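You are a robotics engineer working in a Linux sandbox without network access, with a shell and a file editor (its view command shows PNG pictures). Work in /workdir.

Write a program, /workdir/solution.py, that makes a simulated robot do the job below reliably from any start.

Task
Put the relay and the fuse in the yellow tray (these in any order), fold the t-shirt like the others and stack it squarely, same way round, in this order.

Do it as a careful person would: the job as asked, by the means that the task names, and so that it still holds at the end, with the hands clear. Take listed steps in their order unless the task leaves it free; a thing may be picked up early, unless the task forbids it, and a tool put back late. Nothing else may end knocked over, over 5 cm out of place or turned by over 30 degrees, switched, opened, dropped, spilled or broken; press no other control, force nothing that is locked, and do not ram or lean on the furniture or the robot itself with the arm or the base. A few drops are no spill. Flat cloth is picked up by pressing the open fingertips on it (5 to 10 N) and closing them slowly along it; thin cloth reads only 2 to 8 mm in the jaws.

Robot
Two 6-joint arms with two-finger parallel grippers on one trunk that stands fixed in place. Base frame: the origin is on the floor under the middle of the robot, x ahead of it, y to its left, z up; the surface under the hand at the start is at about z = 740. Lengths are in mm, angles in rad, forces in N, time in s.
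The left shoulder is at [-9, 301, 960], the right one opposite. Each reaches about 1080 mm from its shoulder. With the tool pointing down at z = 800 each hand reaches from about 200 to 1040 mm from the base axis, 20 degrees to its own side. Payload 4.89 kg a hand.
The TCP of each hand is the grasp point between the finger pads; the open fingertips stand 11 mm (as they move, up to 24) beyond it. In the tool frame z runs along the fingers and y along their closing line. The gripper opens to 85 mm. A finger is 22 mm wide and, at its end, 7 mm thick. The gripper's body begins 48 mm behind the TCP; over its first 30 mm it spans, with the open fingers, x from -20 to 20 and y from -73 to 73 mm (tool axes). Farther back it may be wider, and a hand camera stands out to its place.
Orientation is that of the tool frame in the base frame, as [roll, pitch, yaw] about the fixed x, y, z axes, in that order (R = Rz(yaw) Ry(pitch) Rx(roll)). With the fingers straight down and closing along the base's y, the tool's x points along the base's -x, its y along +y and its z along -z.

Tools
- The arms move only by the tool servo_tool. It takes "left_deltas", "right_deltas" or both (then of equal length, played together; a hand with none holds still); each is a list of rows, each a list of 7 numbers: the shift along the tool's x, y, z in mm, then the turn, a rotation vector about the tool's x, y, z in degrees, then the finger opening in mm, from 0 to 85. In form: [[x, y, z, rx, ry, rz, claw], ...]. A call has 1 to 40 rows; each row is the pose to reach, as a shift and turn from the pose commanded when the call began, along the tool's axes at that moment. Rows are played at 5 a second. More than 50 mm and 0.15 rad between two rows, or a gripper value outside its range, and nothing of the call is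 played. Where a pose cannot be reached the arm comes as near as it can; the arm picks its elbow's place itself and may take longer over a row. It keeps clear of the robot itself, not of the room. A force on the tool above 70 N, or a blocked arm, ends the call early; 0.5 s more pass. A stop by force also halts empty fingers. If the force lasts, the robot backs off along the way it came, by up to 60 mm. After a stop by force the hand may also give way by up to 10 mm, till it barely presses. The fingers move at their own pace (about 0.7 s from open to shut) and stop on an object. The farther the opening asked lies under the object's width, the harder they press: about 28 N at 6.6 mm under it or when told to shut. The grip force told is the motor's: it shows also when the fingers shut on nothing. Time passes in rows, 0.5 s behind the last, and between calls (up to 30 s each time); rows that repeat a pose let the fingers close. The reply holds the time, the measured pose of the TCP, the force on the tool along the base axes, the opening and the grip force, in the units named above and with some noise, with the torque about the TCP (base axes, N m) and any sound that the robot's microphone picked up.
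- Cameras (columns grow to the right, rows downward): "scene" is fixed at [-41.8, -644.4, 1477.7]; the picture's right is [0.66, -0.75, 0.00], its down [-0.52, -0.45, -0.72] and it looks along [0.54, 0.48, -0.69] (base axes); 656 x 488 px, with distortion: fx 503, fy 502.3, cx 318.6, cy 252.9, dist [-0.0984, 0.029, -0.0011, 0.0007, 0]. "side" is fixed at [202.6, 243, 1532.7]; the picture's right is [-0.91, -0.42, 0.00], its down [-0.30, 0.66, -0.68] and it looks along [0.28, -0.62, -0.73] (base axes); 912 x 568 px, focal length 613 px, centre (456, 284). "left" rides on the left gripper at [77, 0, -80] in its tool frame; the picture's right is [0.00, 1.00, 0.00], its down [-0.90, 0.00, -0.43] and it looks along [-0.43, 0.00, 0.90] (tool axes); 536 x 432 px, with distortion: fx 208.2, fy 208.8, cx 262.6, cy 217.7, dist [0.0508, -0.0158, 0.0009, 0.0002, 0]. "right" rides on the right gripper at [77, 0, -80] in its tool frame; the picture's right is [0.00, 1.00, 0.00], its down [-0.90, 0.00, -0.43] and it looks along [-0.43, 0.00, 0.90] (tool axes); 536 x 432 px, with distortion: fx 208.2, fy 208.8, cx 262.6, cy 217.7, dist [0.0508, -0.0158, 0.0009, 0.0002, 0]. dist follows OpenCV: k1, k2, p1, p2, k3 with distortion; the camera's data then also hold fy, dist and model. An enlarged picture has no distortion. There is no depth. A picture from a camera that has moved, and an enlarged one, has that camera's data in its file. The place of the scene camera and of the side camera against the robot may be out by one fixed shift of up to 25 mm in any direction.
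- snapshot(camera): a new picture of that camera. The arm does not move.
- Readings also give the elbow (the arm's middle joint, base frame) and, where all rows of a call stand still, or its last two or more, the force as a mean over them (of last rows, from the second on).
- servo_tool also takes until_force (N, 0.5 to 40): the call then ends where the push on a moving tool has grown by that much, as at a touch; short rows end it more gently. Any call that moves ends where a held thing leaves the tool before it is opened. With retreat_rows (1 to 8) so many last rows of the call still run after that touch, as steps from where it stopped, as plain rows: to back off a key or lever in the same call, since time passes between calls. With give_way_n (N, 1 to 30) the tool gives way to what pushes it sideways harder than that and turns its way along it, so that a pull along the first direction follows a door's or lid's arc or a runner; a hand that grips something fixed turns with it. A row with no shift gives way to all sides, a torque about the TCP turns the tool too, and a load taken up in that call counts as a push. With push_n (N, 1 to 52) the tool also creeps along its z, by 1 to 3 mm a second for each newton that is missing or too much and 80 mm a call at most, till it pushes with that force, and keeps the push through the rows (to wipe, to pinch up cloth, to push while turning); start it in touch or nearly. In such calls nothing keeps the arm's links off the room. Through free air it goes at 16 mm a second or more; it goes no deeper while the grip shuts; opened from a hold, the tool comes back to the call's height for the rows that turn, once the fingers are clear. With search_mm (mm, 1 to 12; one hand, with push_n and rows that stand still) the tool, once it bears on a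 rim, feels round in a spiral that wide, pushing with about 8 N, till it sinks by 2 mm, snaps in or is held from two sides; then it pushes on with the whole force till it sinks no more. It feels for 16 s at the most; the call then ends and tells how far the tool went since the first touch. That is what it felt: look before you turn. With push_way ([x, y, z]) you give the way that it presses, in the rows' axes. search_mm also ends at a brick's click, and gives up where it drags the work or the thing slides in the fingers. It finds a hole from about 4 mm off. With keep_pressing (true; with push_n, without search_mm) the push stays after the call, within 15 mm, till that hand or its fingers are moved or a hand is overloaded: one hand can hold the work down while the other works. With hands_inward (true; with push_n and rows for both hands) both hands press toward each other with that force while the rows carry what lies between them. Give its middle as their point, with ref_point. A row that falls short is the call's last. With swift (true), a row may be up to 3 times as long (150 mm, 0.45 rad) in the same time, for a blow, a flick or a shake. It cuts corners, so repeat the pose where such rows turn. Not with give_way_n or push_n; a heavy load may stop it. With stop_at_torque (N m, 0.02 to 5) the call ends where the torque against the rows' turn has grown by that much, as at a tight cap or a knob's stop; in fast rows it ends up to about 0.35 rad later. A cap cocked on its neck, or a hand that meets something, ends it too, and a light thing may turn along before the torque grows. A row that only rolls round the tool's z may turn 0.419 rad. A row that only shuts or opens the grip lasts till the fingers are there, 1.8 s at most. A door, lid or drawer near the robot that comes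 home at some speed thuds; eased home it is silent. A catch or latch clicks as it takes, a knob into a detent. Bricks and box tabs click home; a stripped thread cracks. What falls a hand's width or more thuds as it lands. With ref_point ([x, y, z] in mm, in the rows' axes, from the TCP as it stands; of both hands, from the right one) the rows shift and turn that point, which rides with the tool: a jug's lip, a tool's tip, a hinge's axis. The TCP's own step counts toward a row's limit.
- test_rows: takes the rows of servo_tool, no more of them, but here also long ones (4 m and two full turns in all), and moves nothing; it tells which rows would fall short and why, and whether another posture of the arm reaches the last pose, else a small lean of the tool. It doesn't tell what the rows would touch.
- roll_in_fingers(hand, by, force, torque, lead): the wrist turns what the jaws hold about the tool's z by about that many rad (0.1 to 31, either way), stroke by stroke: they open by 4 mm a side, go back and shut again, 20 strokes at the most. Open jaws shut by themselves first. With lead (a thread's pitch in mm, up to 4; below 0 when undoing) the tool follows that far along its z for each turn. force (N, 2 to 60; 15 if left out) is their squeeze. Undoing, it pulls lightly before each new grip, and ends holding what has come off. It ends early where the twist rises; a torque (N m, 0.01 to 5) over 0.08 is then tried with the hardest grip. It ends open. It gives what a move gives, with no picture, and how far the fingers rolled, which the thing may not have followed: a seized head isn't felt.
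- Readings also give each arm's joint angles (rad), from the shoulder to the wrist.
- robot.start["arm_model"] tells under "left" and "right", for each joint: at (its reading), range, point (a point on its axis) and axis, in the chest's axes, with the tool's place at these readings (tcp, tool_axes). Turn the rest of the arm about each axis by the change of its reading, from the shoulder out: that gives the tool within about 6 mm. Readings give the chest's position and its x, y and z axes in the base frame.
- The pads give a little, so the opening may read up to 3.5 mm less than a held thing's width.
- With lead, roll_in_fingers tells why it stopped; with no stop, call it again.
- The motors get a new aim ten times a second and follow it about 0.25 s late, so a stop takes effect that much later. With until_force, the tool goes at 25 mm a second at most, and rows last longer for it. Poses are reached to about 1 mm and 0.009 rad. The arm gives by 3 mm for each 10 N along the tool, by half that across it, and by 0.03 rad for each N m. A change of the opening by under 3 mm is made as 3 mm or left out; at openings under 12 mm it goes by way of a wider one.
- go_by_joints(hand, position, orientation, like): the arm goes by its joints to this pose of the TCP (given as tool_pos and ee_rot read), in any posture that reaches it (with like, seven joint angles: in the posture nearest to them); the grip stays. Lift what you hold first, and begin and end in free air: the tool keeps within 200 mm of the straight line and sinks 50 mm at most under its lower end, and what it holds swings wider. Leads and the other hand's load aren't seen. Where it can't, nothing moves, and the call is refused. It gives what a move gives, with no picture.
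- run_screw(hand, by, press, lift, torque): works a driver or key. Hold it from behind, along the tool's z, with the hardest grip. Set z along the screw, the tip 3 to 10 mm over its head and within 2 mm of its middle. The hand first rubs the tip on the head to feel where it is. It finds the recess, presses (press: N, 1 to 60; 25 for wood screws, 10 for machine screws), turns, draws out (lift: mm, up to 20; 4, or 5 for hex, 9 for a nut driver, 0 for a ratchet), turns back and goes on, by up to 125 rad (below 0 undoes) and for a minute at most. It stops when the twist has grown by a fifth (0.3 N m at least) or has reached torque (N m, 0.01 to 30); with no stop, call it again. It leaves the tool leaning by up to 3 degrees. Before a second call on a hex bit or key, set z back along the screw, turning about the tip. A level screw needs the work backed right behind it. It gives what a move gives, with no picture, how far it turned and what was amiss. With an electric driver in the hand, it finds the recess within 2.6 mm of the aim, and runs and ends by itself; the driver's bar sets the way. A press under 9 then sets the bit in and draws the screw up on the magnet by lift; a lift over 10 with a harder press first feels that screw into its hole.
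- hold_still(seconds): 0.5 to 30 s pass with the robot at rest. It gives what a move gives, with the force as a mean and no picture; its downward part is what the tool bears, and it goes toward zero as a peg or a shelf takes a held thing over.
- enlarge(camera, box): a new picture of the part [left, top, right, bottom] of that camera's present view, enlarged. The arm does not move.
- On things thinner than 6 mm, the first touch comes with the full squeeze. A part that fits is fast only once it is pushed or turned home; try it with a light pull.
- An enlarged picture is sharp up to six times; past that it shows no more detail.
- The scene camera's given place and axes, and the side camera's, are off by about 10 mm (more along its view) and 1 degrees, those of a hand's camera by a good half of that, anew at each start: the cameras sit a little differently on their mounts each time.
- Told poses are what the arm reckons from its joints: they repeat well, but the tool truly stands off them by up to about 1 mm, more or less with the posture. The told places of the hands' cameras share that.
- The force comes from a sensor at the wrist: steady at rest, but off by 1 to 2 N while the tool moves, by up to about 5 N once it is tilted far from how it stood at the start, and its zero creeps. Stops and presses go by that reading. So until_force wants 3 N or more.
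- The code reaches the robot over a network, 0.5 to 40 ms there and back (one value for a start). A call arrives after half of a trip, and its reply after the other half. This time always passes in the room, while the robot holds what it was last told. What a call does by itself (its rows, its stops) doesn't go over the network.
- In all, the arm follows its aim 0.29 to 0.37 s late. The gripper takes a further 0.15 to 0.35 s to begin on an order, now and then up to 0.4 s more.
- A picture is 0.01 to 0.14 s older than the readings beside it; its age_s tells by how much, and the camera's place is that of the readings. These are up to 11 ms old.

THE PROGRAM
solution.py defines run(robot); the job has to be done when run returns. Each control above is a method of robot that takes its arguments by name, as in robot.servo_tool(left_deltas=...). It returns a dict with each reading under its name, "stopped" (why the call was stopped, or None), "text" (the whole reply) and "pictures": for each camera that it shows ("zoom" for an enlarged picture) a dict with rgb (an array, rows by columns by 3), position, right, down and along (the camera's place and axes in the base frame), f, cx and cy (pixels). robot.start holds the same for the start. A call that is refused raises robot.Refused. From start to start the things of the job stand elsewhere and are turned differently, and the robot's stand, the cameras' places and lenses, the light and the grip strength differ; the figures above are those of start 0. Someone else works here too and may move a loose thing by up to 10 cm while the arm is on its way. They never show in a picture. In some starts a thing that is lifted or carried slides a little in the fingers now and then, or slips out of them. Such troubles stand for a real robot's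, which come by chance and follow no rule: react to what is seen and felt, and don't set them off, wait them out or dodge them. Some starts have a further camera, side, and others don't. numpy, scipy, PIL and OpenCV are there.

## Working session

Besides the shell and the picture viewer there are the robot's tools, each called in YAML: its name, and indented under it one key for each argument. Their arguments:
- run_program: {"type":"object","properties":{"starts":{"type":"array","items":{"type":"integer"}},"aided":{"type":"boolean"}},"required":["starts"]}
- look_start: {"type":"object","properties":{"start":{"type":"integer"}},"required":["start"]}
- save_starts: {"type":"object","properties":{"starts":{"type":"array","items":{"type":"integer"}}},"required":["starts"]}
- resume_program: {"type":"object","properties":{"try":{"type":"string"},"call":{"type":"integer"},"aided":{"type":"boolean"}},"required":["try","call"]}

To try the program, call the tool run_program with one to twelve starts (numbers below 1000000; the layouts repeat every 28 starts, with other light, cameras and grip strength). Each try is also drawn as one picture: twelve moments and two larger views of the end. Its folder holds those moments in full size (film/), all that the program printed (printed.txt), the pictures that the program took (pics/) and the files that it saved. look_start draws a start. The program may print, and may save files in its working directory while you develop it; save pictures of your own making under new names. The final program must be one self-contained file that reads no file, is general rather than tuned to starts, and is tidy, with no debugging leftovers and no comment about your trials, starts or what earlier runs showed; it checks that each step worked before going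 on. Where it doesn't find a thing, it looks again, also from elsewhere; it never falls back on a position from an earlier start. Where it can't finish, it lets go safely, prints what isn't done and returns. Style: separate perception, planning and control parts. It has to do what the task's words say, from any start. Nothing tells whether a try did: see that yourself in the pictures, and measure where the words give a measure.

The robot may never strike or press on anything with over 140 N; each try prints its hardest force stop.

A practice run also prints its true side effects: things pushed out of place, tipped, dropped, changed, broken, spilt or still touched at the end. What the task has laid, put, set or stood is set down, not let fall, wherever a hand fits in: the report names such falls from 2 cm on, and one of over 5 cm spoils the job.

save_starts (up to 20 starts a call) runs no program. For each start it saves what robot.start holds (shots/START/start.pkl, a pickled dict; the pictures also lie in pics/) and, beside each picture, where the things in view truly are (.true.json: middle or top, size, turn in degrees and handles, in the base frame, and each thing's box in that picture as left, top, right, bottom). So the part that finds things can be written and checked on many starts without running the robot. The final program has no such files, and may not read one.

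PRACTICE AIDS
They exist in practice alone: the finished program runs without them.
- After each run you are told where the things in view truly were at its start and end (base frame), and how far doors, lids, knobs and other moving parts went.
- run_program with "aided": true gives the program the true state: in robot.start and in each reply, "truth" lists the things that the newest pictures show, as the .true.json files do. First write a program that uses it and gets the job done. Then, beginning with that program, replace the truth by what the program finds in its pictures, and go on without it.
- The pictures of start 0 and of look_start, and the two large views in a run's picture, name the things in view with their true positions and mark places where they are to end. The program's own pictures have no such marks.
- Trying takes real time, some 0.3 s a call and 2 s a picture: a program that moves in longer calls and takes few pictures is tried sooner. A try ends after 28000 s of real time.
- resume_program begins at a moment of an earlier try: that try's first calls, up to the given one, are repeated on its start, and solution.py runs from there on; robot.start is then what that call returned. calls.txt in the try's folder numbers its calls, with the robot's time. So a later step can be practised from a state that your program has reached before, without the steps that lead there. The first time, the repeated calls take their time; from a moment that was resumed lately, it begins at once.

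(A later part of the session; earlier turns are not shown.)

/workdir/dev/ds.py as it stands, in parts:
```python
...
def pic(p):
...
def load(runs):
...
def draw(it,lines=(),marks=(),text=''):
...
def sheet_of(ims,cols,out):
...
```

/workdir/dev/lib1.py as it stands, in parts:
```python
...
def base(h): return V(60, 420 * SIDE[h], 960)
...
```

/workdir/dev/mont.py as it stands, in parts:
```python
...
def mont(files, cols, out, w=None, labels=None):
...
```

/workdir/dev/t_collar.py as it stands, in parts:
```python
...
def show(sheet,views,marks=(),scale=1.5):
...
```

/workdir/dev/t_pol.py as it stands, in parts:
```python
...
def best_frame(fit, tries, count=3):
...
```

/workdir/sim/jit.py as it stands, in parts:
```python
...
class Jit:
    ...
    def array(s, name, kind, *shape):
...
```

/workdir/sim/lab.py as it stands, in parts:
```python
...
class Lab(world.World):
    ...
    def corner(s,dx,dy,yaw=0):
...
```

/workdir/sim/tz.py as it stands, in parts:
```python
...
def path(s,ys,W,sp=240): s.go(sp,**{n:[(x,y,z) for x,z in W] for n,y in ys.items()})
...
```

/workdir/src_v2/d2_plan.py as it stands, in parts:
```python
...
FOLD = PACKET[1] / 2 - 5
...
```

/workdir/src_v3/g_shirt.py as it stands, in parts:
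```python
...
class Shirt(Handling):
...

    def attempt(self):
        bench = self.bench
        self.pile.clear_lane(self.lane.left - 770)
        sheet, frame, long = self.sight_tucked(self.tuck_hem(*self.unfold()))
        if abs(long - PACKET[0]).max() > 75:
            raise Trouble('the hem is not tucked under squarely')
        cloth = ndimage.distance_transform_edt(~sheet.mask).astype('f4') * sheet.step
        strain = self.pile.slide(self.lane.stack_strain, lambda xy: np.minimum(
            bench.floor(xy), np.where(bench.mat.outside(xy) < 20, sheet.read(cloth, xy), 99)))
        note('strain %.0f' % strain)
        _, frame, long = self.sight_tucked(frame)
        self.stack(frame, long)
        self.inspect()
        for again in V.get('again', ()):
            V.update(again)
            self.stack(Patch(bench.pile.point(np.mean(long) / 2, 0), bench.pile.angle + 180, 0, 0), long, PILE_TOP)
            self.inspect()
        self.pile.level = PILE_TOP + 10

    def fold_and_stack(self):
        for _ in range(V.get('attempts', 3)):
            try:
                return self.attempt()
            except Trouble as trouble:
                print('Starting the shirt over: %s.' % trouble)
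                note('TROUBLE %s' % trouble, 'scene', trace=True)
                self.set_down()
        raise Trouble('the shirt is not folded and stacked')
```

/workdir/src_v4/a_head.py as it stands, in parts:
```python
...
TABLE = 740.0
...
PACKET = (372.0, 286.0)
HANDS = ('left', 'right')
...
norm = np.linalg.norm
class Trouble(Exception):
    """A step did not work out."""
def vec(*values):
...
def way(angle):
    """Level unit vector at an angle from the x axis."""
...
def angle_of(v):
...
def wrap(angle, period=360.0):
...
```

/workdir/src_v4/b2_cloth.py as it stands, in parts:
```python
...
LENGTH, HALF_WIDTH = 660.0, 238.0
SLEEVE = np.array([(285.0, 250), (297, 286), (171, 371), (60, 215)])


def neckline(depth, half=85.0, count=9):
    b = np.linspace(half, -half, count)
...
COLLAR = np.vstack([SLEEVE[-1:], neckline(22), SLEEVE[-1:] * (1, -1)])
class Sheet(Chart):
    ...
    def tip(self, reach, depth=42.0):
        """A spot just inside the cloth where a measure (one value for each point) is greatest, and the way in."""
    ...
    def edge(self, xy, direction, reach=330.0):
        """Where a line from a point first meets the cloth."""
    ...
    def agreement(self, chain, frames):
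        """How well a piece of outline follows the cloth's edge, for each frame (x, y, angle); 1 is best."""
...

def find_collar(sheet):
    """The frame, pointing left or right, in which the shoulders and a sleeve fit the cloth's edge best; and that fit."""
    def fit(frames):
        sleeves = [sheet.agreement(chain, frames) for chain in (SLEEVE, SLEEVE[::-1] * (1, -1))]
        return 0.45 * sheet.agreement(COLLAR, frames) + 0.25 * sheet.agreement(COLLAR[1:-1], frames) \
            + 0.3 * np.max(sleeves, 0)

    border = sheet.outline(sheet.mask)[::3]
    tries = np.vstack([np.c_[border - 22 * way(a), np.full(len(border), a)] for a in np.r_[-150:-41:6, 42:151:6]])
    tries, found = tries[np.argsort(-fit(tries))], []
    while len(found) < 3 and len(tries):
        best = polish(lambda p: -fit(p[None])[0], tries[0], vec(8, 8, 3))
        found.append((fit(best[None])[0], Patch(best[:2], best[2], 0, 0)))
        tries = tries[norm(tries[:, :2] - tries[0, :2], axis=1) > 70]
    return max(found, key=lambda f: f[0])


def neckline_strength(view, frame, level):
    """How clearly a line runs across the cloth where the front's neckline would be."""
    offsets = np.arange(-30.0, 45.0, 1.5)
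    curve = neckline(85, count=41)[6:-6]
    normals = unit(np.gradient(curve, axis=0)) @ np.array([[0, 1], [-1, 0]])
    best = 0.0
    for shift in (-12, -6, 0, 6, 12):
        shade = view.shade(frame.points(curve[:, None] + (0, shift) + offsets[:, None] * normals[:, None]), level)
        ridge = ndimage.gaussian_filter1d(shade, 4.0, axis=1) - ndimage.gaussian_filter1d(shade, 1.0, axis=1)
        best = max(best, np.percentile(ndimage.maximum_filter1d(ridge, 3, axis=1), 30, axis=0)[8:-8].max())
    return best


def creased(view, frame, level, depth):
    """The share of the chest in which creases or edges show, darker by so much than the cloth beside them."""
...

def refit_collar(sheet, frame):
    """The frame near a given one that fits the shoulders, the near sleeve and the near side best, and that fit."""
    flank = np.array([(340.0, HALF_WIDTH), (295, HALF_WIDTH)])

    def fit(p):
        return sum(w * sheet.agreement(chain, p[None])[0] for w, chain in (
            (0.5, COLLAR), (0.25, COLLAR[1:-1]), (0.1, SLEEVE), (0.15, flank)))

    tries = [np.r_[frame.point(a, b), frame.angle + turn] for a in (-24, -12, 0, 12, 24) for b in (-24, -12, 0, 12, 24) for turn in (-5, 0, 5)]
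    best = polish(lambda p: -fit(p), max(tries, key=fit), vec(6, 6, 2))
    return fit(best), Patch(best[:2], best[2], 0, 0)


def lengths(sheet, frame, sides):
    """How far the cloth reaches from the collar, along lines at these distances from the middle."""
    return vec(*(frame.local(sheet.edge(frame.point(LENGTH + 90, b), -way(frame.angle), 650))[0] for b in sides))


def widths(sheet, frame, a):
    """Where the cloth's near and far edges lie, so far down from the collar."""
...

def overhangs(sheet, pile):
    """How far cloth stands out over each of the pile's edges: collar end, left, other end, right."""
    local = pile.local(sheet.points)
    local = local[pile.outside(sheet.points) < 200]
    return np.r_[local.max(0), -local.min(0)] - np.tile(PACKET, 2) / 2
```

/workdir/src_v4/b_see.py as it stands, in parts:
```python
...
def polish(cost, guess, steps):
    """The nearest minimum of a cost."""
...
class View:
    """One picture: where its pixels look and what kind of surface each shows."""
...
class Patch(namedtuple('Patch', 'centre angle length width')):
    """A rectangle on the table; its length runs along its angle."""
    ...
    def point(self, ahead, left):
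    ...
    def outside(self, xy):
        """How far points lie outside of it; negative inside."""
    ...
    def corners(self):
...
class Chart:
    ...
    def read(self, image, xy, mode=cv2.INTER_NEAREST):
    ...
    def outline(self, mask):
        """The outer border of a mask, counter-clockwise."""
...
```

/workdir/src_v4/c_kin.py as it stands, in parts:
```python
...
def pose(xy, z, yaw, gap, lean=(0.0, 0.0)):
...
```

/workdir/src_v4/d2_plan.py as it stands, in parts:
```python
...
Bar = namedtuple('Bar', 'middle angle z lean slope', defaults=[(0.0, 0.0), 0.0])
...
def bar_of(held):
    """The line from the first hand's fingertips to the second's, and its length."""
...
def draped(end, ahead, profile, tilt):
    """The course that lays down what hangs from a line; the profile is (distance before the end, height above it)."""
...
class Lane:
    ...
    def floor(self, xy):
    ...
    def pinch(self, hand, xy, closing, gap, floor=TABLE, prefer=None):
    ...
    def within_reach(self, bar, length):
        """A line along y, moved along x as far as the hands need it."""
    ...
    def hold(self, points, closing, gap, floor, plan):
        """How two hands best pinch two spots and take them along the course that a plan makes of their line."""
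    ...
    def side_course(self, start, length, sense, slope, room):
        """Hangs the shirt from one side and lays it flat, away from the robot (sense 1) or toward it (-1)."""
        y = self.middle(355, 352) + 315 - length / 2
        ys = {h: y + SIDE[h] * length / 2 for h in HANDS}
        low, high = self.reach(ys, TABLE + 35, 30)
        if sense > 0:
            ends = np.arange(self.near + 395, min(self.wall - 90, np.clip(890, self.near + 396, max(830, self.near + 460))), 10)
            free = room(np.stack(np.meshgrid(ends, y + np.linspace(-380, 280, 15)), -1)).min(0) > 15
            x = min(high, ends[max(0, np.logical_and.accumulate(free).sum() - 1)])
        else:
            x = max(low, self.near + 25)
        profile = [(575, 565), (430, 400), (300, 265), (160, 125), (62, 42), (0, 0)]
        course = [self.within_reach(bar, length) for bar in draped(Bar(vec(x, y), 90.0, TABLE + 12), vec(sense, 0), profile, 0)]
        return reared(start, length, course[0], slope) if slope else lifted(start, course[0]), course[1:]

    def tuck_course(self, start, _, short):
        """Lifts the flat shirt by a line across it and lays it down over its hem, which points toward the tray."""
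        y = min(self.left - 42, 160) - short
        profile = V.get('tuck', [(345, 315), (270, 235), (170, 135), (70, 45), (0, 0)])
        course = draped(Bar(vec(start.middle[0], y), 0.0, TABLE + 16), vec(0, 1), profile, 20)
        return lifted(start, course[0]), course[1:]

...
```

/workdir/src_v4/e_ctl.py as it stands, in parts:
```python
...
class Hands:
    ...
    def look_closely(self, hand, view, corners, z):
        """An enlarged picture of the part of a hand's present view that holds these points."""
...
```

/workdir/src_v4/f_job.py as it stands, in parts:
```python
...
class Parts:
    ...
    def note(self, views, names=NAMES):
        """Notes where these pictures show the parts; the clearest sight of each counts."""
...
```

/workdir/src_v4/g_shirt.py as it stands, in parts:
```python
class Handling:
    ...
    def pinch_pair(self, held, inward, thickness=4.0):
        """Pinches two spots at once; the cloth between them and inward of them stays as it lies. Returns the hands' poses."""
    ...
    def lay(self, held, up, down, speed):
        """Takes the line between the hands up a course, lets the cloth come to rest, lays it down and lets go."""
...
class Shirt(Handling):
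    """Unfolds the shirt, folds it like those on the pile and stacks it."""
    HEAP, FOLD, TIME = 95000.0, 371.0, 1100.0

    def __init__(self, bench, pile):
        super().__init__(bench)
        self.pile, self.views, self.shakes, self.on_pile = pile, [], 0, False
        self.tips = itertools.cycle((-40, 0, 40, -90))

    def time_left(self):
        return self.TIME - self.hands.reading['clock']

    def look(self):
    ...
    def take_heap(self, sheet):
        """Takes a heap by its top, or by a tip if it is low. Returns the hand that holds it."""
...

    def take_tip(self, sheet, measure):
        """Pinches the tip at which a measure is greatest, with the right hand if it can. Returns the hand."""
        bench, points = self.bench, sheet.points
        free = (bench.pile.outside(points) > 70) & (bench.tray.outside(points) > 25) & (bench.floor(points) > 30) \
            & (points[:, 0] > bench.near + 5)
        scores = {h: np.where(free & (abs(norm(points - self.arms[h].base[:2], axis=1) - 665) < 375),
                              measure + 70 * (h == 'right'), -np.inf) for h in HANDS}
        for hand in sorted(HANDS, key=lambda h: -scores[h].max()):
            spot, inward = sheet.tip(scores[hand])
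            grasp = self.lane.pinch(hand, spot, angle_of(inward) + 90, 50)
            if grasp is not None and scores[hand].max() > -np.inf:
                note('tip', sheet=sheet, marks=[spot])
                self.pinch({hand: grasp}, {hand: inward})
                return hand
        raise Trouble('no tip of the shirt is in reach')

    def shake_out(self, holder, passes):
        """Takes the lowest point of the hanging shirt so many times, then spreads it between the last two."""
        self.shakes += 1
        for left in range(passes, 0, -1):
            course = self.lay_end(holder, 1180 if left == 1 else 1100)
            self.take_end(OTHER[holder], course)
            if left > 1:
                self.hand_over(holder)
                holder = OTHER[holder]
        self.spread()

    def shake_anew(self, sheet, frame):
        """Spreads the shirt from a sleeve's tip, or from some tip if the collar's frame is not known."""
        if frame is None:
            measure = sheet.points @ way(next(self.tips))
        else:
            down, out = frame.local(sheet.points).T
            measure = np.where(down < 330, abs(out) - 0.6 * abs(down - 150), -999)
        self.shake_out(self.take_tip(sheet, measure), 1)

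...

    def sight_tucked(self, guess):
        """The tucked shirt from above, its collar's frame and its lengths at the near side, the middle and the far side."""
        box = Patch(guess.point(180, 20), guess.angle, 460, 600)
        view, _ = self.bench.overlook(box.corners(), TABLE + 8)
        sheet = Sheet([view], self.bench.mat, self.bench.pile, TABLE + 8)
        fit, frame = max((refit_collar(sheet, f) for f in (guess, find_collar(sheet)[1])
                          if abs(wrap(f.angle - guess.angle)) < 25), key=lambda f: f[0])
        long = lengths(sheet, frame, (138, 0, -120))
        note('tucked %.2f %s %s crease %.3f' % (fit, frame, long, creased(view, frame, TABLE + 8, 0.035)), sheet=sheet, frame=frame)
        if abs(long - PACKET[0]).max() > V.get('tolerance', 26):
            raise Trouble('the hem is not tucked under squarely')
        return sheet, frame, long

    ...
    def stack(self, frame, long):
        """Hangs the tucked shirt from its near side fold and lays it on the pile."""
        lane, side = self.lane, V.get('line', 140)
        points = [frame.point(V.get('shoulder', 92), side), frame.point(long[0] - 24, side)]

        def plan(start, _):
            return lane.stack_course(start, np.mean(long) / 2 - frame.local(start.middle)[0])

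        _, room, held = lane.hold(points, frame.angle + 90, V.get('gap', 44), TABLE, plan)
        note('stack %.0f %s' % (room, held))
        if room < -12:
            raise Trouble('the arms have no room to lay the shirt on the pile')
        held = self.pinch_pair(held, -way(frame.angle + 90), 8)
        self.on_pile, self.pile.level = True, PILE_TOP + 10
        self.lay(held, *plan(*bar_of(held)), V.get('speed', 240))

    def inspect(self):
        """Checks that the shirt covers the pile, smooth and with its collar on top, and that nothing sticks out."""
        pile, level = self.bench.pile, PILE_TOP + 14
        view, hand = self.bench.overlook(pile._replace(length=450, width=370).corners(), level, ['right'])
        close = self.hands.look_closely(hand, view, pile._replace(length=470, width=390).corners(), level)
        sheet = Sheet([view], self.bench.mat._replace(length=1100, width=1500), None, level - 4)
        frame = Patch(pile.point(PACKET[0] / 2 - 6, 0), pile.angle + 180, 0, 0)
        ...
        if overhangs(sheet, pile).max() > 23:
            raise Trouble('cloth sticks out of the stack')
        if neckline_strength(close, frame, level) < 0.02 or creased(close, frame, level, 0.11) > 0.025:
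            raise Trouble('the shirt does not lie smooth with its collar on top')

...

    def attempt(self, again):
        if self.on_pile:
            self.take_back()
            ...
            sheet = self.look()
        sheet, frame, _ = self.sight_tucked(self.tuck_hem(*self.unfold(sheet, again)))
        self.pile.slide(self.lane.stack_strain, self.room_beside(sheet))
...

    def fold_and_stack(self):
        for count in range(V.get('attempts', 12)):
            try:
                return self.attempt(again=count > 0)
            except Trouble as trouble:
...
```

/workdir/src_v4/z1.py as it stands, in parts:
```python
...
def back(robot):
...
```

View /workdir/view/a.jpg

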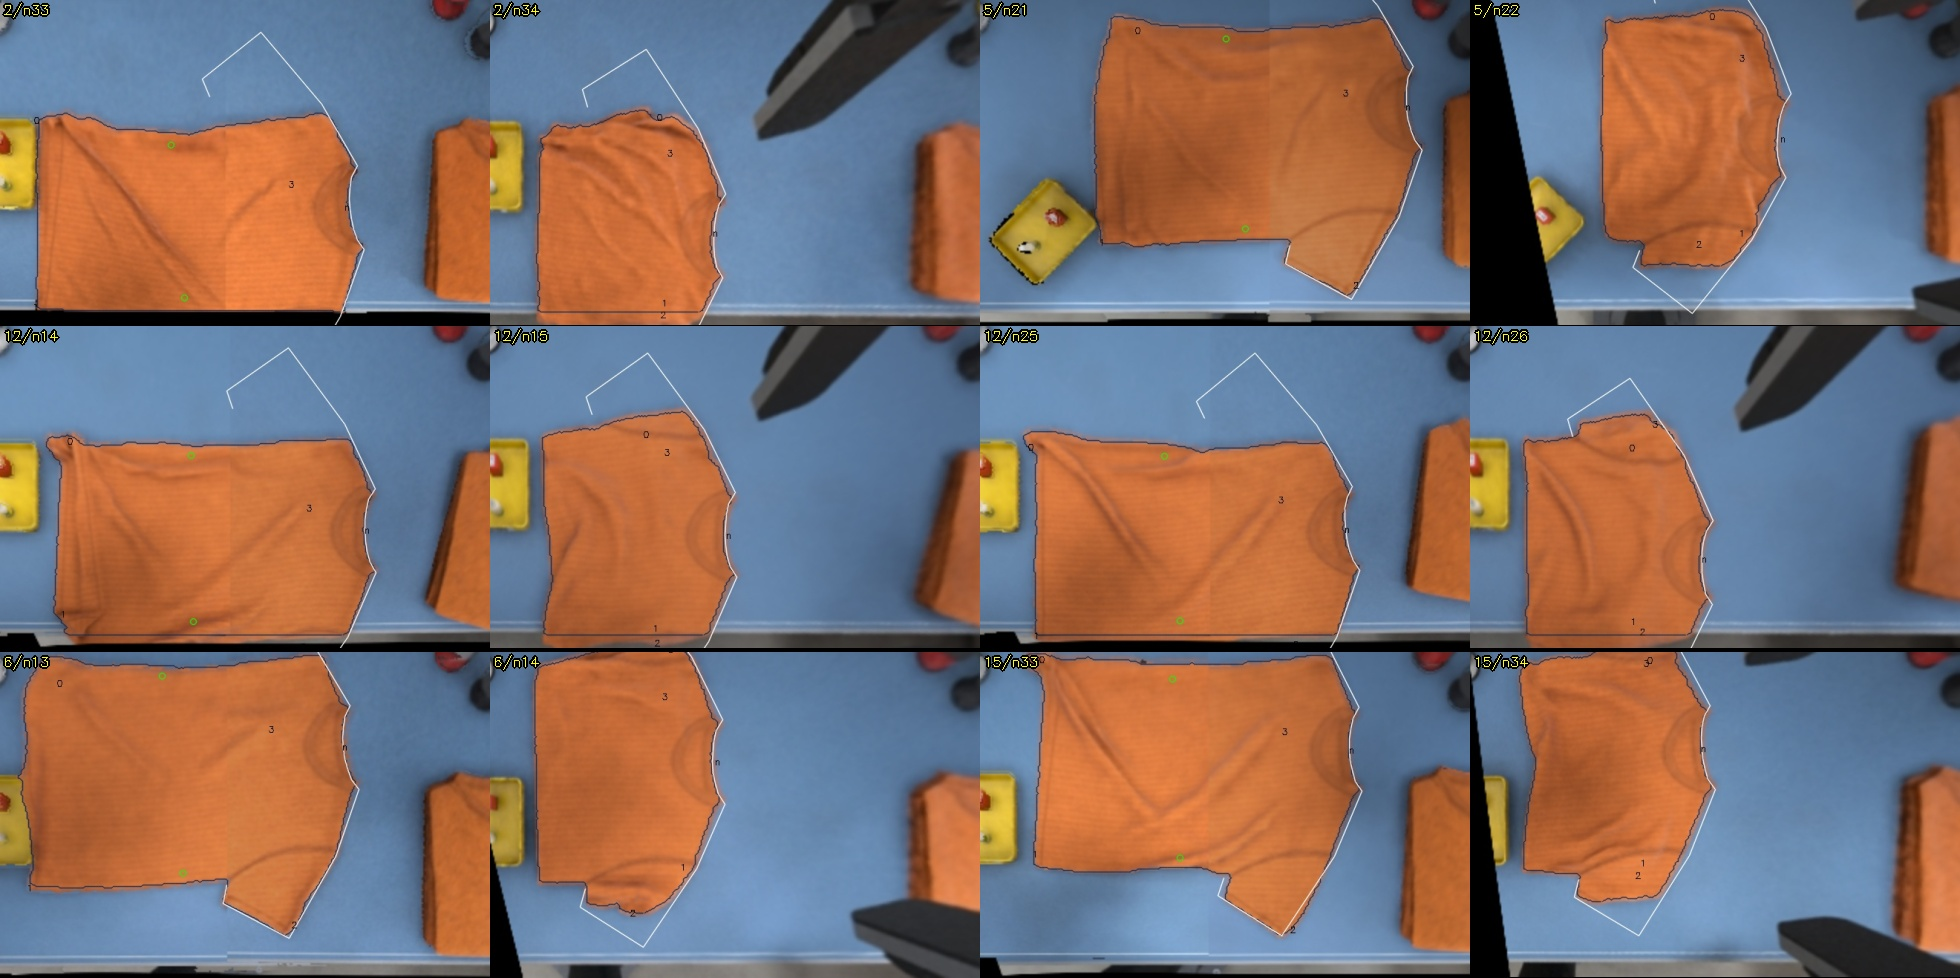

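```bash
cd /workdir && grep -h '\] side [0-9]\|\] hung2\|\] flat?' runs/019_start{2,5,12,6,15}/log.txt | cut -c1-150; grep -h '\] stretched' runs/019_start*/log.txt | cut -c1-140 | head -50
```

```text
[#81 t=115.2 real=746] flat? 0.0 [367.5 564.  633. ] [147.5   2. ] [-239. -230.] crease 0.028 |
[#81 t=115.2 real=746] side 488 |
[#89 t=128.8 real=901] hung2 | L 305 100 1341 -88 0 0 F-0,-1,-2 g4.7 R 305 -388 1341 -88 0 0 F1,0,0 g3.5
[#96 t=137.1 real=987] side 557 |
[#104 t=151.6 real=1122] hung2 | L 930 104 1329 -84 59 -12 F1,-3,-1 g5.5 R 933 -454 1334 -84 45 -9 F-1,3,2 g2.3
[#131 t=193.8 real=1714] side 447 |
[#153 t=227.5 real=2603] side 572 |
[#161 t=241.2 real=2782] hung2 | L 930 104 1329 -94 59 -12 F1,-3,-1 g5.9 R 933 -469 1334 -94 45 -10 F-0,2,2 g3.1
[#168 t=249.1 real=2855] side 560 |
[#176 t=264.3 real=3014] hung2 | L 305 100 1341 -86 0 0 F-0,-1,-2 g3.9 R 305 -460 1341 -86 0 0 F0,0,0 g3.9
[#183 t=272.7 real=3115] side 624 |
[#191 t=286.5 real=3240] hung2 | L 930 104 1329 -88 59 -12 F1,-4,-1 g4.3 R 933 -519 1333 -88 46 -13 F0,2,2 g2.3
[#238 t=359.4 real=4120] side 567 |
[#245 t=372.3 real=4244] hung2 | L 930 104 1329 -91 59 -12 F1,-4,-0 g3.5 R 933 -463 1334 -91 45 -9 F-1,2,2 g3.9
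[#252 t=380.4 real=4311] side 535 |
[#260 t=395.5 real=4447] hung2 | L 305 100 1341 -87 0 0 F-1,-1,-2 g4.3 R 305 -434 1341 -87 0 0 F-0,0,1 g3.5
[#267 t=403.8 real=4519] flat? 1.0 [508.5 660.  643.5] [168.5 141.5] [-198.5 -251. ] crease 0.073 |
[#267 t=403.8 real=4519] side 526 |
[#274 t=416.8 real=4628] hung2 | L 305 100 1341 -84 0 0 F-0,-1,-1 g5.1 R 305 -426 1341 -84 0 0 F1,0,0 g3.5
[#281 t=425.1 real=4703] flat? 1.0 [661.5 655.5 645. ] [177.5 162.5] [-185.  -231.5] crease 0.049 |
[#289 t=436.4 real=4798] hung2 | L 826 -239 1086 0 44 -28 F1,-2,0 g3.5 R 524 -250 1095 -0 0 0 F-0,-0,0 g3.9
[#322 t=509.6 real=5066] hung2 | L 534 -341 1339 105 35 -41 F2,-3,0 g2.7 R 614 -602 1349 105 0 0 F-0,1,0 g3.9
[#111 t=164.5 real=1225] side 414 |
[#132 t=196.8 real=1743] side 491 |
[#140 t=209.9 real=2154] hung2 | L 863 82 1334 -87 45 -11 F3,-1,1 g4.3 R 867 -411 1337 -87 34 -5 F-0,0,-2 g4.0
[#147 t=218.0 real=2369] side 457 |
[#169 t=250.5 real=2847] side 478 |
[#176 t=262.5 real=2988] hung2 | L 858 82 1334 -88 45 -11 F4,-0,0 g4.3 R 862 -398 1337 -88 32 -4 F0,0,-1 g4.3
[#183 t=270.6 real=3101] side 510 |
[#190 t=282.8 real=3216] hung2 | L 290 78 1341 -90 0 0 F-0,-0,-0 g4.8 R 290 -432 1341 -90 0 0 F1,0,-1 g3.6
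[#197 t=291.1 real=3294] flat? 1.0 [670.5 655.5 636. ] [231.5 222.5] [-198.5 -237.5] crease 0.042 |
[#204 t=301.6 real=3389] hung2 | L 789 -262 1088 0 38 -27 F2,-0,1 g3.1 R 414 -272 1095 0 0 0 F0,0,-2 g4.0
[#241 t=385.1 real=3714] hung2 | L 468 -324 1343 -92 26 -33 F1,-1,2 g3.6 R 468 -588 1349 -92 0 0 F1,-0,-2 g4.3
[#102 t=152.6 real=1188] side 556 |
[#110 t=165.5 real=1397] hung2 | L 949 158 1329 -93 59 -8 F-0,-4,-4 g5.2 R 952 -398 1332 -93 50 -6 F2,2,2 g3.6
[#138 t=207.3 real=2339] side 559 |
[#146 t=220.7 real=2608] hung2 | L 305 155 1341 -93 0 0 F0,0,-1 g6.9 R 305 -404 1341 -93 0 0 F0,1,-0 g3.6
[#153 t=228.8 real=2716] flat? 0.5 [652.5 642.  633. ] [207.5 204.5] [-177.5 -177.5] crease 0.079 |
[#160 t=238.5 real=2825] hung2 | L 522 -195 1095 0 0 0 F0,0,-1 g3.6 R 856 -198 1095 -0 5 9 F0,-0,-0 g4.3
[#189 t=301.4 real=3158] hung2 | L 538 -263 1343 -87 28 -29 F1,-1,-4 g3.6 R 561 -548 1349 -87 0 0 F-0,0,-0 g4.1
[#255 t=413.1 real=4226] side 551 |
[#263 t=425.8 real=4334] hung2 | L 305 155 1341 -90 0 0 F1,0,-1 g4.3 R 305 -396 1341 -90 0 0 F0,1,-1 g4.3
[#270 t=434.2 real=4399] flat? 0.8 [664.5 651.  640.5] [183.5 165.5] [-206. -242.] crease 0.077 |
[#278 t=444.7 real=4479] hung2 | L 848 -186 1088 -5 40 -23 F-0,-2,-3 g3.6 R 524 -195 1095 -0 0 0 F0,-0,-1 g4.1
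[#315 t=531.4 real=4790] hung2 | L 527 -313 1341 110 32 -36 F1,-2,-4 g3.6 R 629 -569 1349 110 0 0 F-0,0,0 g3.2
[#93 t=134.7 real=833] side 414 |
[#116 t=168.5 real=1249] side 567 |
[#124 t=181.6 real=1428] hung2 | L 826 108 1336 -99 37 -8 F0,1,2 g6.3 R 829 -459 1338 -99 27 -6 F1,1,0 g3.6
[#131 t=189.8 real=1537] side 516 |
[#139 t=203.8 real=1807] hung2 | L 280 105 1341 -93 0 0 F0,-0,-1 g4.3 R 280 -411 1341 -93 0 0 F0,1,-1 g4.3
[#146 t=211.9 real=2024] flat? 0.8 [670.5 675.  658.5] [240.5 227. ] [-204.5 -239. ] crease 0.016 |
[#154 t=222.4 real=2293] hung2 | L 777 -237 1090 0 31 -22 F-1,1,2 g5.3 R 386 -245 1095 0 0 0 F1,0,-1 g5.0
[#192 t=304.2 real=2783] hung2 | L 483 -306 1343 -78 27 -32 F-0,-0,2 g5.3 R 546 -577 1349 -78 0 0 F0,1,-0 g4.3
[#257 t=385.9 real=4447] side 568 |
[#264 t=397.5 real=4556] hung2 | L 230 4 1341 -93 0 0 F-0,-1,-1 g3.6 R 230 -564 1341 -93 0 0 F0,0,-2 g3.6
[#271 t=405.8 real=4621] flat? 1.0 [670.5 652.5 637.5] [218.  216.5] [-194.  -216.5] crease 0.058 |
[#278 t=416.9 real=4733] hung2 | L 765 -332 1082 -19 49 -41 F-2,-2,-1 g5.1 R 415 -346 1095 -0 0 0 F-0,-0,-1 g5.1
[#311 t=484.7 real=5007] hung2 | L 438 -440 1335 -71 35 -56 F-2,-4,-0 g4.8 R 539 -714 1349 -71 0 0 F-1,1,-1 g5.1
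[#75 t=109.3 real=672] stretched | L 1030 157 1255 -95 73 -14 F-1,-4,-4 g4.3 R 1030 -493 1255 57 51 -8 F2,2,2 g4.8
[#95 t=143.4 real=1062] stretched | L 1030 157 1255 -90 73 -14 F-1,-4,-4 g4.8 R 1030 -493 1255 -10 51 -8 F2,3,2 g6.4
[#131 t=199.1 real=2125] stretched | L 1030 157 1255 -76 73 -14 F-1,-4,-4 g4.1 R 1030 -493 1255 16 51 -8 F2,2,2 g3.6
[#248 t=404.2 real=4141] stretched | L 1030 157 1255 -95 73 -14 F-0,-4,-4 g4.1 R 1030 -493 1255 66 51 -8 F1,2,2 g4.1
[#78 t=108.8 real=728] stretched | L 790 6 1255 -95 27 -12 F-1,-2,-1 g6.9 R 790 -644 1255 39 9 -4 F0,2,-1 g4.5
[#99 t=141.0 real=1078] stretched | L 790 6 1255 -93 27 -12 F-1,-2,-2 g4.5 R 790 -644 1255 -10 9 -4 F0,1,-1 g3.3
[#120 t=174.2 real=1512] stretched | L 791 2 1253 -72 27 -12 F-2,-4,-2 g6.3 R 790 -640 1257 -10 9 -4 F1,4,-1 g3.6
[#140 t=205.8 real=2316] stretched | L 791 -16 1255 -46 27 -12 F-2,-4,-2 g6.0 R 790 -622 1254 -3 9 -4 F1,2,-2 g4.5
[#160 t=237.3 real=2896] stretched | L 790 6 1255 -78 27 -12 F-1,-3,-1 g4.8 R 790 -644 1255 2 9 -4 F0,2,-2 g4.5
[#181 t=269.6 real=3254] stretched | L 790 6 1255 -63 27 -12 F-2,-3,-1 g4.5 R 790 -644 1255 43 9 -4 F0,1,-1 g4.8
[#209 t=313.8 real=3698] stretched | L 790 6 1255 -82 27 -12 F-1,-2,-2 g3.9 R 790 -644 1255 -10 9 -4 F1,1,-1 g3.9
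[#230 t=345.7 real=4043] stretched | L 790 6 1255 -95 27 -12 F-1,-1,-1 g3.9 R 790 -644 1255 -10 9 -4 F1,0,-2 g3.3
[#250 t=378.1 real=4373] stretched | L 790 6 1255 -92 27 -12 F-1,-2,-2 g3.6 R 790 -644 1255 27 9 -4 F0,0,-1 g3.9
[#74 t=107.0 real=672] stretched | L 1010 102 1255 -56 72 -18 F2,-6,-0 g4.7 R 1010 -548 1255 37 47 -10 F-0,4,2 g4.3
[#124 t=185.5 real=1584] stretched | L 1010 102 1255 -95 72 -18 F2,-5,-1 g3.5 R 1010 -548 1255 -10 47 -10 F-1,3,2 g3.9
[#146 t=219.2 real=2447] stretched | L 1010 102 1255 -89 72 -18 F2,-4,-1 g5.1 R 1010 -548 1255 31 47 -10 F-1,2,2 g4.3
[#211 t=318.5 real=3646] stretched | L 1010 102 1255 -83 72 -18 F1,-5,-1 g4.3 R 1010 -548 1255 16 47 -10 F-0,3,2 g3.1
[#231 t=350.7 real=4018] stretched | L 1011 97 1255 -95 72 -18 F2,-6,-1 g3.5 R 1009 -540 1254 40 47 -10 F-1,4,2 g5.9
[#75 t=109.9 real=746] stretched | L 980 52 1255 -79 67 -21 F-2,1,-2 g4.4 R 980 -598 1255 78 40 -11 F3,-2,-1 g6.5
[#111 t=163.5 real=1329] stretched | L 980 52 1255 -95 67 -21 F-2,1,-2 g4.0 R 980 -598 1255 -10 40 -11 F3,-2,-0 g3.6
[#162 t=242.0 real=2815] stretched | L 980 52 1255 -95 67 -21 F-2,-0,-2 g4.4 R 980 -598 1255 22 40 -11 F3,-1,-1 g4.8
[#184 t=275.2 real=3185] stretched | L 980 52 1255 -95 67 -21 F-2,0,-1 g4.4 R 980 -598 1255 -10 40 -11 F3,-1,-1 g4.8
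[#204 t=311.8 real=3568] stretched | L 980 52 1255 -48 67 -21 F-1,1,-2 g3.6 R 980 -598 1255 43 40 -11 F3,-1,-1 g4.0
[#225 t=345.5 real=3935] stretched | L 980 52 1255 -92 67 -21 F-3,-0,-2 g4.8 R 980 -598 1255 67 40 -11 F2,-1,-1 g4.4
[#245 t=380.0 real=4315] stretched | L 980 52 1255 -90 67 -21 F-2,0,-2 g3.2 R 980 -598 1255 -10 40 -11 F3,-0,-0 g4.0
[#266 t=414.8 real=4617] stretched | L 980 52 1255 -95 67 -21 F-2,0,-2 g3.2 R 980 -598 1255 -10 40 -11 F3,-2,-1 g3.2
[#288 t=448.4 real=4936] stretched | L 980 52 1255 -80 67 -21 F-2,-0,-2 g4.8 R 980 -598 1255 -10 40 -11 F3,-0,-1 g4.4
[#83 t=122.2 real=705] stretched | L 835 80 1255 -93 29 -9 F2,-3,1 g6.8 R 835 -570 1255 50 13 -4 F0,3,-1 g2.9
[#104 t=156.2 real=1107] stretched | L 835 80 1255 -95 29 -9 F3,-3,-0 g6.0 R 835 -570 1255 -10 13 -4 F1,2,-1 g4.0
[#125 t=188.7 real=1578] stretched | L 835 80 1255 -85 29 -9 F3,-1,0 g7.6 R 835 -570 1255 53 13 -4 F0,1,-1 g4.3
[#162 t=242.2 real=2771] stretched | L 835 80 1255 -95 29 -9 F3,-1,0 g4.3 R 835 -570 1255 -10 13 -4 F1,1,-1 g3.6
[#86 t=126.7 real=756] stretched | L 790 107 1255 -94 19 -6 F0,-0,0 g4.0 R 790 -543 1255 95 6 -2 F0,1,-0 g5.3
[#109 t=160.7 real=1134] stretched | L 790 107 1255 -55 19 -6 F0,-4,0 g9.9 R 790 -543 1255 34 6 -2 F0,3,-0 g4.0
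[#281 t=450.4 real=4257] stretched | L 790 107 1255 -64 19 -6 F0,-1,1 g5.0 R 790 -543 1255 50 6 -2 F0,1,-0 g3.6
[#302 t=483.0 real=4563] stretched | L 790 107 1255 -69 19 -6 F1,-2,1 g7.9 R 790 -543 1255 -10 6 -2 F1,1,-0 g4.3
[#323 t=515.3 real=4857] stretched | L 790 107 1255 -71 19 -6 F1,-1,1 g3.6 R 790 -543 1255 -10 6 -2 F0,2,-1 g5.0
[#344 t=548.0 real=5137] stretched | L 790 107 1255 -95 19 -6 F1,-1,1 g4.0 R 790 -543 1255 45 6 -2 F0,1,-0 g4.3
```

```bash
cd /workdir && ls shots | head -40 | tr '\n' ' '; ls shots/10/pics shots/0/pics; python3 - <<'EOF'
import sys; sys.path.insert(0,'dev')
from mont import mont
import glob,os
fs=[]
for s in (0,1,10,11):
    fs+=[f for f in sorted(glob.glob(f'shots/{s}/pics/*.png')) if 'scene' in f or 'left' in f or 'side' in f]
print(fs)
mont(fs,3,'view/a.jpg',640)
EOF
```

```text
0 1 10 11 12 13 14 15 16 17 18 19 2 20 21 22 23 24 25 26 27 3 4 5 6 7 8 9 shots/0/pics:
000_left.json
000_left.png
000_left.true.json
000_right.json
000_right.png
000_right.true.json
000_scene.json
000_scene.png
000_scene.true.json
000_side.json
000_side.png
000_side.true.json

shots/10/pics:
000_left.json
000_left.png
000_left.true.json
000_right.json
000_right.png
000_right.true.json
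000_scene.json
000_scene.png
000_scene.true.json
000_side.json
000_side.png
000_side.true.json
['shots/0/pics/000_left.png', 'shots/0/pics/000_scene.png', 'shots/0/pics/000_side.png', 'shots/1/pics/000_left.png', 'shots/1/pics/000_scene.png', 'shots/1/pics/000_side.png', 'shots/10/pics/000_left.png', 'shots/10/pics/000_scene.png', 'shots/10/pics/000_side.png', 'shots/11/pics/000_left.png', 'shots/11/pics/000_scene.png', 'shots/11/pics/000_side.png']
```

View /workdir/view/a.jpg

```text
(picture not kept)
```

```bash
cd /workdir && python3 - <<'EOF'
import re
def sub(f,a,b,n=1):
    s=open(f).read(); assert s.count(a)>=1,(f,a); open(f,'w').write(s.replace(a,b) if n==0 else s.replace(a,b,n))
f='src/b2_cloth.py'
s=open(f).read()
a=s.index('def find_collar'); b=s.index('def neckline_strength')
s=s[:a]+'''def best_frame(fit, tries, count):
    """The best fit and its frame, polished from so many of the best tries (x, y, angle) that lie apart."""
    tries, found = tries[np.argsort(-fit(tries))], []
    while len(found) < count and len(tries):
        best = polish(lambda p: -fit(p[None])[0], tries[0], vec(8, 8, 3))
        found.append((fit(best[None])[0], Patch(best[:2], best[2], 0, 0)))
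        tries = tries[norm(tries[:, :2] - tries[0, :2], axis=1) > 70]
    return max(found, key=lambda f: f[0])


def find_collar(sheet):
    """The fit and the frame, pointing left or right, in which the shoulders and a sleeve follow the cloth's edge."""
    def fit(frames):
        sleeves = [sheet.agreement(chain, frames) for chain in (SLEEVE, SLEEVE[::-1] * (1, -1))]
        return 0.45 * sheet.agreement(COLLAR, frames) + 0.25 * sheet.agreement(COLLAR[1:-1], frames) \\
            + 0.3 * np.max(sleeves, 0)

    border, angles = sheet.outline(sheet.mask)[::3], np.r_[-150:-41:6, 42:151:6]
    return best_frame(fit, np.vstack([np.c_[border - 22 * way(a), np.full(len(border), a)] for a in angles]), 3)


def refit_collar(sheet, guess, reach):
    """The fit and the frame, near a guess, in which the shoulders and the near side follow the cloth's edge."""
    def fit(frames):
        return sum(w * sheet.agreement(chain, frames) for w, chain in (
            (0.55, COLLAR), (0.3, COLLAR[1:-1]), (0.05, SLEEVE), (0.1, FLANK)))

    steps = np.arange(-reach, reach + 1, 10.0)
    return best_frame(fit, np.array([np.r_[guess.point(a, b), guess.angle + turn]
                                     for a in steps for b in steps for turn in range(-15, 16, 5)]), 1)


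def find_hem_corner(sheet):
    """The fit and the place of a square corner with long edges on the cloth's far side; left is better than right."""
    middle = sheet.points.mean(0)

    def fit(frames):
        return sheet.agreement(CORNER, frames) + (frames[:, 1] - middle[1]) / 5000

    border = sheet.outline(sheet.mask)[::2]
    border = border[border[:, 0] > middle[0]]
    value, frame = best_frame(fit, np.vstack([np.c_[border, np.full(len(border), a)] for a in range(100, 261, 6)]), 2)
    return value, frame.centre


'''+s[b:]
a=s.index('def refit_collar(sheet, frame):'); b=s.index('def lengths')
s=s[:a]+s[b:]
s=s.replace('''SLEEVE = np.array([(285.0, 250), (297, 286), (171, 371), (60, 215)])
''','''SLEEVE = np.array([(285.0, 250), (297, 286), (171, 371), (60, 215)])
FLANK = np.array([(340.0, HALF_WIDTH), (295, HALF_WIDTH)])
CORNER = np.array([(170.0, 170), (0, 0), (170, -170)])
''')
open(f,'w').write(s)

f='src/d2_plan.py'
sub(f,'''        y = self.middle(355, 352) + 315 - length / 2
''','''        y = self.middle(385, 380) - 250 + length / 2
''')
sub(f,'''np.clip(890, self.near + 396, max(830, self.near + 460))), 10)''','''np.clip(V.get('land', 905), self.near + 396, max(830, self.near + 460))), 10)''')
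sub(f,'''        course = [self.within_reach(bar, length) for bar in draped(Bar(vec(x, y), 90.0, TABLE + 12), vec(sense, 0), profile, 0)]
''','''        end = Bar(vec(x, y), 90.0 - 3.5 * (sense > 0), TABLE + 12)
        course = [self.within_reach(bar, length) for bar in draped(end, vec(sense, 0), profile, 0)]
''')
sub(f,'''        y = min(self.left - 42, 160) - short
        profile = V.get('tuck', [(345, 315), (270, 235), (170, 135), (70, 45), (0, 0)])
''','''        y = min(self.left - 42, start.middle[1] + 320) - short
        profile = V.get('tuck', [(358, 330), (280, 245), (175, 138), (72, 46), (0, 0)])
''')

f='src/g_shirt.py'
s=open(f).read()
s=s.replace('''    HEAP, FOLD, TIME = 95000.0, 371.0, 1100.0
''','''    HEAP, OPEN, FOLD, TIME = 95000.0, 185000.0, 357.0, 1100.0
''').replace('''        self.tips = itertools.cycle((-40, 0, 40, -90))
''','')
a=s.index('    def take_tip('); b=s.index('    def shake_out(')
s=s[:a]+'''    def within_grasp(self, hand, points):
        bench = self.bench
        return (bench.pile.outside(points) > 70) & (bench.tray.outside(points) > 25) & (bench.floor(points) > 30) \\
            & (points[..., 0] > bench.near + 5) & (abs(norm(points - self.arms[hand].base[:2], axis=-1) - 675) < 365)

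    def take_tip(self, sheet, measure, prefer='right'):
        """Pinches the tip at which a measure is greatest, with the preferred hand if it can. Returns the hand."""
        scores = {h: np.where(self.within_grasp(h, sheet.points), measure + 70 * (h == prefer), -np.inf) for h in HANDS}
        for hand in sorted(HANDS, key=lambda h: -scores[h].max()):
            spot, inward = sheet.tip(scores[hand])
            grasp = self.lane.pinch(hand, spot, angle_of(inward) + 90, 50)
            if grasp is not None and scores[hand].max() > -np.inf:
                note('tip %s' % hand, sheet=sheet, marks=[spot])
                self.pinch({hand: grasp}, {hand: inward})
                return hand
        raise Trouble('no tip of the shirt is in reach')

'''+s[b:]
a=s.index('    def shake_anew('); b=s.index('    def sight_tucked(')
s=s[:a]+'''    def shake_anew(self, sheet):
        """Spreads the shirt from a sleeve in the right hand or a hem corner in the left: its collar comes to the right."""
        if sheet.area < self.HEAP:
            return self.shake_out(self.take_heap(sheet), 2)
        (fit, frame), (square, corner), points = find_collar(sheet), find_hem_corner(sheet), sheet.points
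        note('anew %.2f %.0f corner %.2f %s' % (fit, frame.angle, square, corner))
        if fit > 0.49:
            hand = self.take_tip(sheet, 0.12 * points[:, 0] - norm(abs(frame.local(points)) - (100, 322), axis=1))
        elif square > 0.66 and self.within_grasp('left', corner):
            hand = self.take_tip(sheet, -norm(points - corner, axis=1), 'left')
        else:
            on_left = corner[1] < points[:, 1].mean() if square > 0.66 else frame.angle < 0
            hand = self.take_tip(sheet, points @ way(48 if on_left else -48))
        return self.shake_out(hand, 1)

    def chest_view(self, frame):
        hand = min(HANDS, key=lambda h: norm(self.hands.pose[h][:2] - frame.centre))
        box = Patch(frame.point(175, 0), frame.angle, 430, 330).corners()
        return self.hands.look_closely(hand, self.views[HANDS.index(hand)], box, TABLE + 5)

    def lay_flat(self, sheet, frame, face_up, laid):
        """Hangs the shirt by its far side and lays it on its back. Returns where its collar should be, or None."""
        lane, inward = self.lane, way(frame.angle + 90)
        points = far_side(sheet, frame, laid)
        note('side %s' % (points and round(norm(points[1] - points[0]))), sheet=sheet, marks=points or [], frame=frame)
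        for slope in (68, 50, 0)[2 * (laid and V.get('plain', 0)):] if points else ():
            plan = partial(lane.side_course, sense=1 if face_up else -1, slope=slope, room=self.bench.floor)
            _, room, held = lane.hold(points, frame.angle + 90, 44, TABLE, plan)
            note('slope %s room %.0f' % (slope, room))
            if room > (0 if slope else -12):
                held = self.pinch_pair(held, inward)
                start, length = bar_of(held)
                up, down = plan(start, length)
                self.lay(held, up, down, 360)
                shoulder = down[-1].middle - length / 2 * way(down[-1].angle)
                return Patch(shoulder + ((-170, -90) if face_up else (150, -70)), 90.0, 0, 0)
        return None

    def lies_flat(self, sheet, frame, view, slack):
        """Whether the shirt lies smooth and along the lane, at full length and width; the slack is 0 to 1."""
        try:
            long = lengths(sheet, frame, (150, 0, -120))
            near, far = np.array([widths(sheet, frame, a) for a in (370, 540)]).T
        except Trouble:
            return False
        shown = min(HALF_WIDTH, frame.centre[0] - self.bench.near)
        note('flat? %.1f %s %s %s crease %.3f' % (slack, long, near, far, creased(view, frame, TABLE + 5, 0.035)))
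        return abs(frame.angle - 90) < 20 and abs(long - LENGTH).max() < 35 + 25 * slack \\
            and abs(near - shown).max() < 40 + 20 * slack and -275 < far.min() and far.max() < 42 * slack - 190 \\
            and creased(view, frame, TABLE + 5, 0.035) < 0.045 + 0.06 * slack

    def unfold(self, sheet):
        """Spreads the shirt on its back, its collar to the right. Returns its picture and its collar's frame."""
        laid, expected = 0, None
        while self.time_left() > 100:
            if expected and sheet.area > self.OPEN:
                fit, frame = refit_collar(sheet, expected, 80)
            else:
                laid, (fit, frame) = 0, find_collar(sheet)
            note('collar %.2f %.0f %s' % (fit, sheet.area, frame), sheet=sheet, frame=frame)
            expected = None
            if fit > 0.49 and frame.angle > 0 and sheet.area > self.HEAP:
                view = self.chest_view(frame)
                face_up = neckline_strength(view, frame, TABLE + 4) > (0.016 if laid else 0.028)
                note('face %s %.4f' % (face_up, neckline_strength(view, frame, TABLE + 4)), face=frame)
                slack = np.clip(0.5 * (laid - 1) + max(0, 450 - self.time_left()) / 200, 0, 1)
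                if laid and face_up and frame.centre[0] > self.bench.near + 185 and self.drawn_out \\
                        and self.lies_flat(sheet, frame, view, slack):
                    return sheet, frame
                if laid < 3:
                    expected, laid, self.drawn_out = self.lay_flat(sheet, frame, face_up, laid > 0), laid + 1, face_up
            if not expected:
                self.shake_anew(sheet)
            sheet = self.look()
        raise Trouble('the shirt does not come open')

'''+s[b:]
s=s.replace('''        fit, frame = max((refit_collar(sheet, f) for f in (guess, find_collar(sheet)[1])
                          if abs(wrap(f.angle - guess.angle)) < 25), key=lambda f: f[0])
''','''        fit, frame = refit_collar(sheet, guess, 60)
''').replace("abs(long - PACKET[0]).max() > V.get('tolerance', 26)","abs(long - self.FOLD - 6).max() > V.get('tolerance', 30)")
s=s.replace('''        points = [frame.point(V.get('shoulder', 92), side), frame.point(long[0] - 24, side)]
''','''        hem = 2 * long[0] - LENGTH
        points = [frame.point(np.clip(hem + 42, 96, long[0] - 245), side), frame.point(long[0] - 23, side)]
''')
s=s.replace('''        if neckline_strength(close, frame, level) < 0.02 or creased(close, frame, level, 0.11) > 0.025:''',
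'''        if neckline_strength(close, frame, level) < 0.032 or creased(close, frame, level, 0.11) > 0.022:''')
s=s.replace('def attempt(self, again):','def attempt(self):').replace('self.unfold(sheet, again)','self.unfold(sheet)').replace('self.attempt(again=count > 0)','self.attempt()').replace('for count in range(V','for _ in range(V')
s=s.replace("self.pile, self.views, self.shakes, self.on_pile = pile, [], 0, False","self.pile, self.views, self.drawn_out, self.on_pile = pile, [], False, False").replace("        self.shakes += 1\n","")
open(f,'w').write(s)

f='src/b2_cloth.py'
sub(f,'def overhangs(','''def far_side(sheet, frame, flat):
    """The spots by which to lift the shirt's far side: at its shoulder and toward its hem; None if they don't show."""
    local, inward = frame.local(sheet.points), way(frame.angle + 90)
    shoulder = frame.point(80, -190)
    low, _ = sheet.tip(np.where(local[:, 0] > 440, local @ (1, -0.7), -np.inf), 50)
    try:
        shift = norm(sheet.edge(shoulder, inward, 70) - shoulder)
        if flat and frame.local(low)[0] > 590:
            low = sheet.edge(frame.point(V.get('low', 580), -330), inward) + 22 * inward
    except Trouble:
        return None
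    shoulder = shoulder + (shift + 15) * inward * (shift > 1)
    return [shoulder, low] if (440 if flat else 470) < norm(low - shoulder) < 640 else None


def overhangs(''')
EOF
grep -n "refit_collar\|shakes" src/*.py | grep -v 'x[56]\|y1\|z2'; cat > dev/t_pol3.py <<'EOF'
import sys; sys.path.insert(0,'/workdir/dev')
from ds import *
V={}
D=[d for d in load(sorted(glob.glob('/workdir/runs/01[89]_*'))) if d['last']!='heap' and d['sheet'].area>95000]
ims=[]
for d in D:
    s=d['sheet']; T=d['truth'][:,:2]; near=d['mat'].centre[0]-d['mat'].length/2
    if d['last']=='S1':
        x,y=d['laid'][1]; away=x>near+250; G=Patch(vec(x,y)+((-170,-90) if away else (150,-70)),90.,0,0)
        f,F=refit_collar(s,G,80); v=View(pic(d['zoom'])) if d['zoom'] else d['views'][1]
        try: L=lengths(s,F,(150,0,-120)); W=np.array([widths(s,F,a) for a in (370,540)]).T
        except Trouble: L=W=0
        P=far_side(s,F,True)
        print('%-9s away %d %.2f %4.0f err %3.0f x-near %3.0f neck %.3f crease %.3f'%(d['name'],away,f,F.angle,norm(F.point(40,0)-T[4]),F.centre[0]-near,neckline_strength(v,F,TABLE+4),creased(v,F,TABLE+5,.035)),np.round(L),np.round(W).ravel(),P and np.round(F.local(np.array(P))).ravel())
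        continue
    (fit,frame),(square,corner),points=find_collar(s),find_hem_corner(s),s.points
    if fit>.49 and frame.angle>0 and far_side(s,frame,False): continue
    if fit>.49: m,h=0.12*points[:,0]-norm(abs(frame.local(points))-(100,322),axis=1),'R sleeve'
    elif square>.66 and norm(corner-(60,420))<1040: m,h=-norm(points-corner,axis=1),'L hem'
    else:
        on_left=corner[1]<points[:,1].mean() if square>0.66 else frame.angle<0; m,h=points@way(48 if on_left else -48),'R tip'
    ims.append(draw(d,marks=[s.tip(m)[0]],text='%s %.2f %.2f'%(h,fit,square)))
sheet_of(ims,6,'/workdir/view/a.jpg')
EOF
python3 dev/t_pol3.py
```

```text
src/b2_cloth.py:87:def refit_collar(sheet, guess, reach):
src/g_shirt.py:295:                fit, frame = refit_collar(sheet, expected, 80)
src/g_shirt.py:320:        fit, frame = refit_collar(sheet, guess, 60)Traceback (most recent call last):
  File "/workdir/dev/t_pol3.py", line 13, in <module>
    P=far_side(s,F,True)
  File "<string>", line 482, in far_side
NameError: name 'V' is not defined
```

View /workdir/view/a.jpg

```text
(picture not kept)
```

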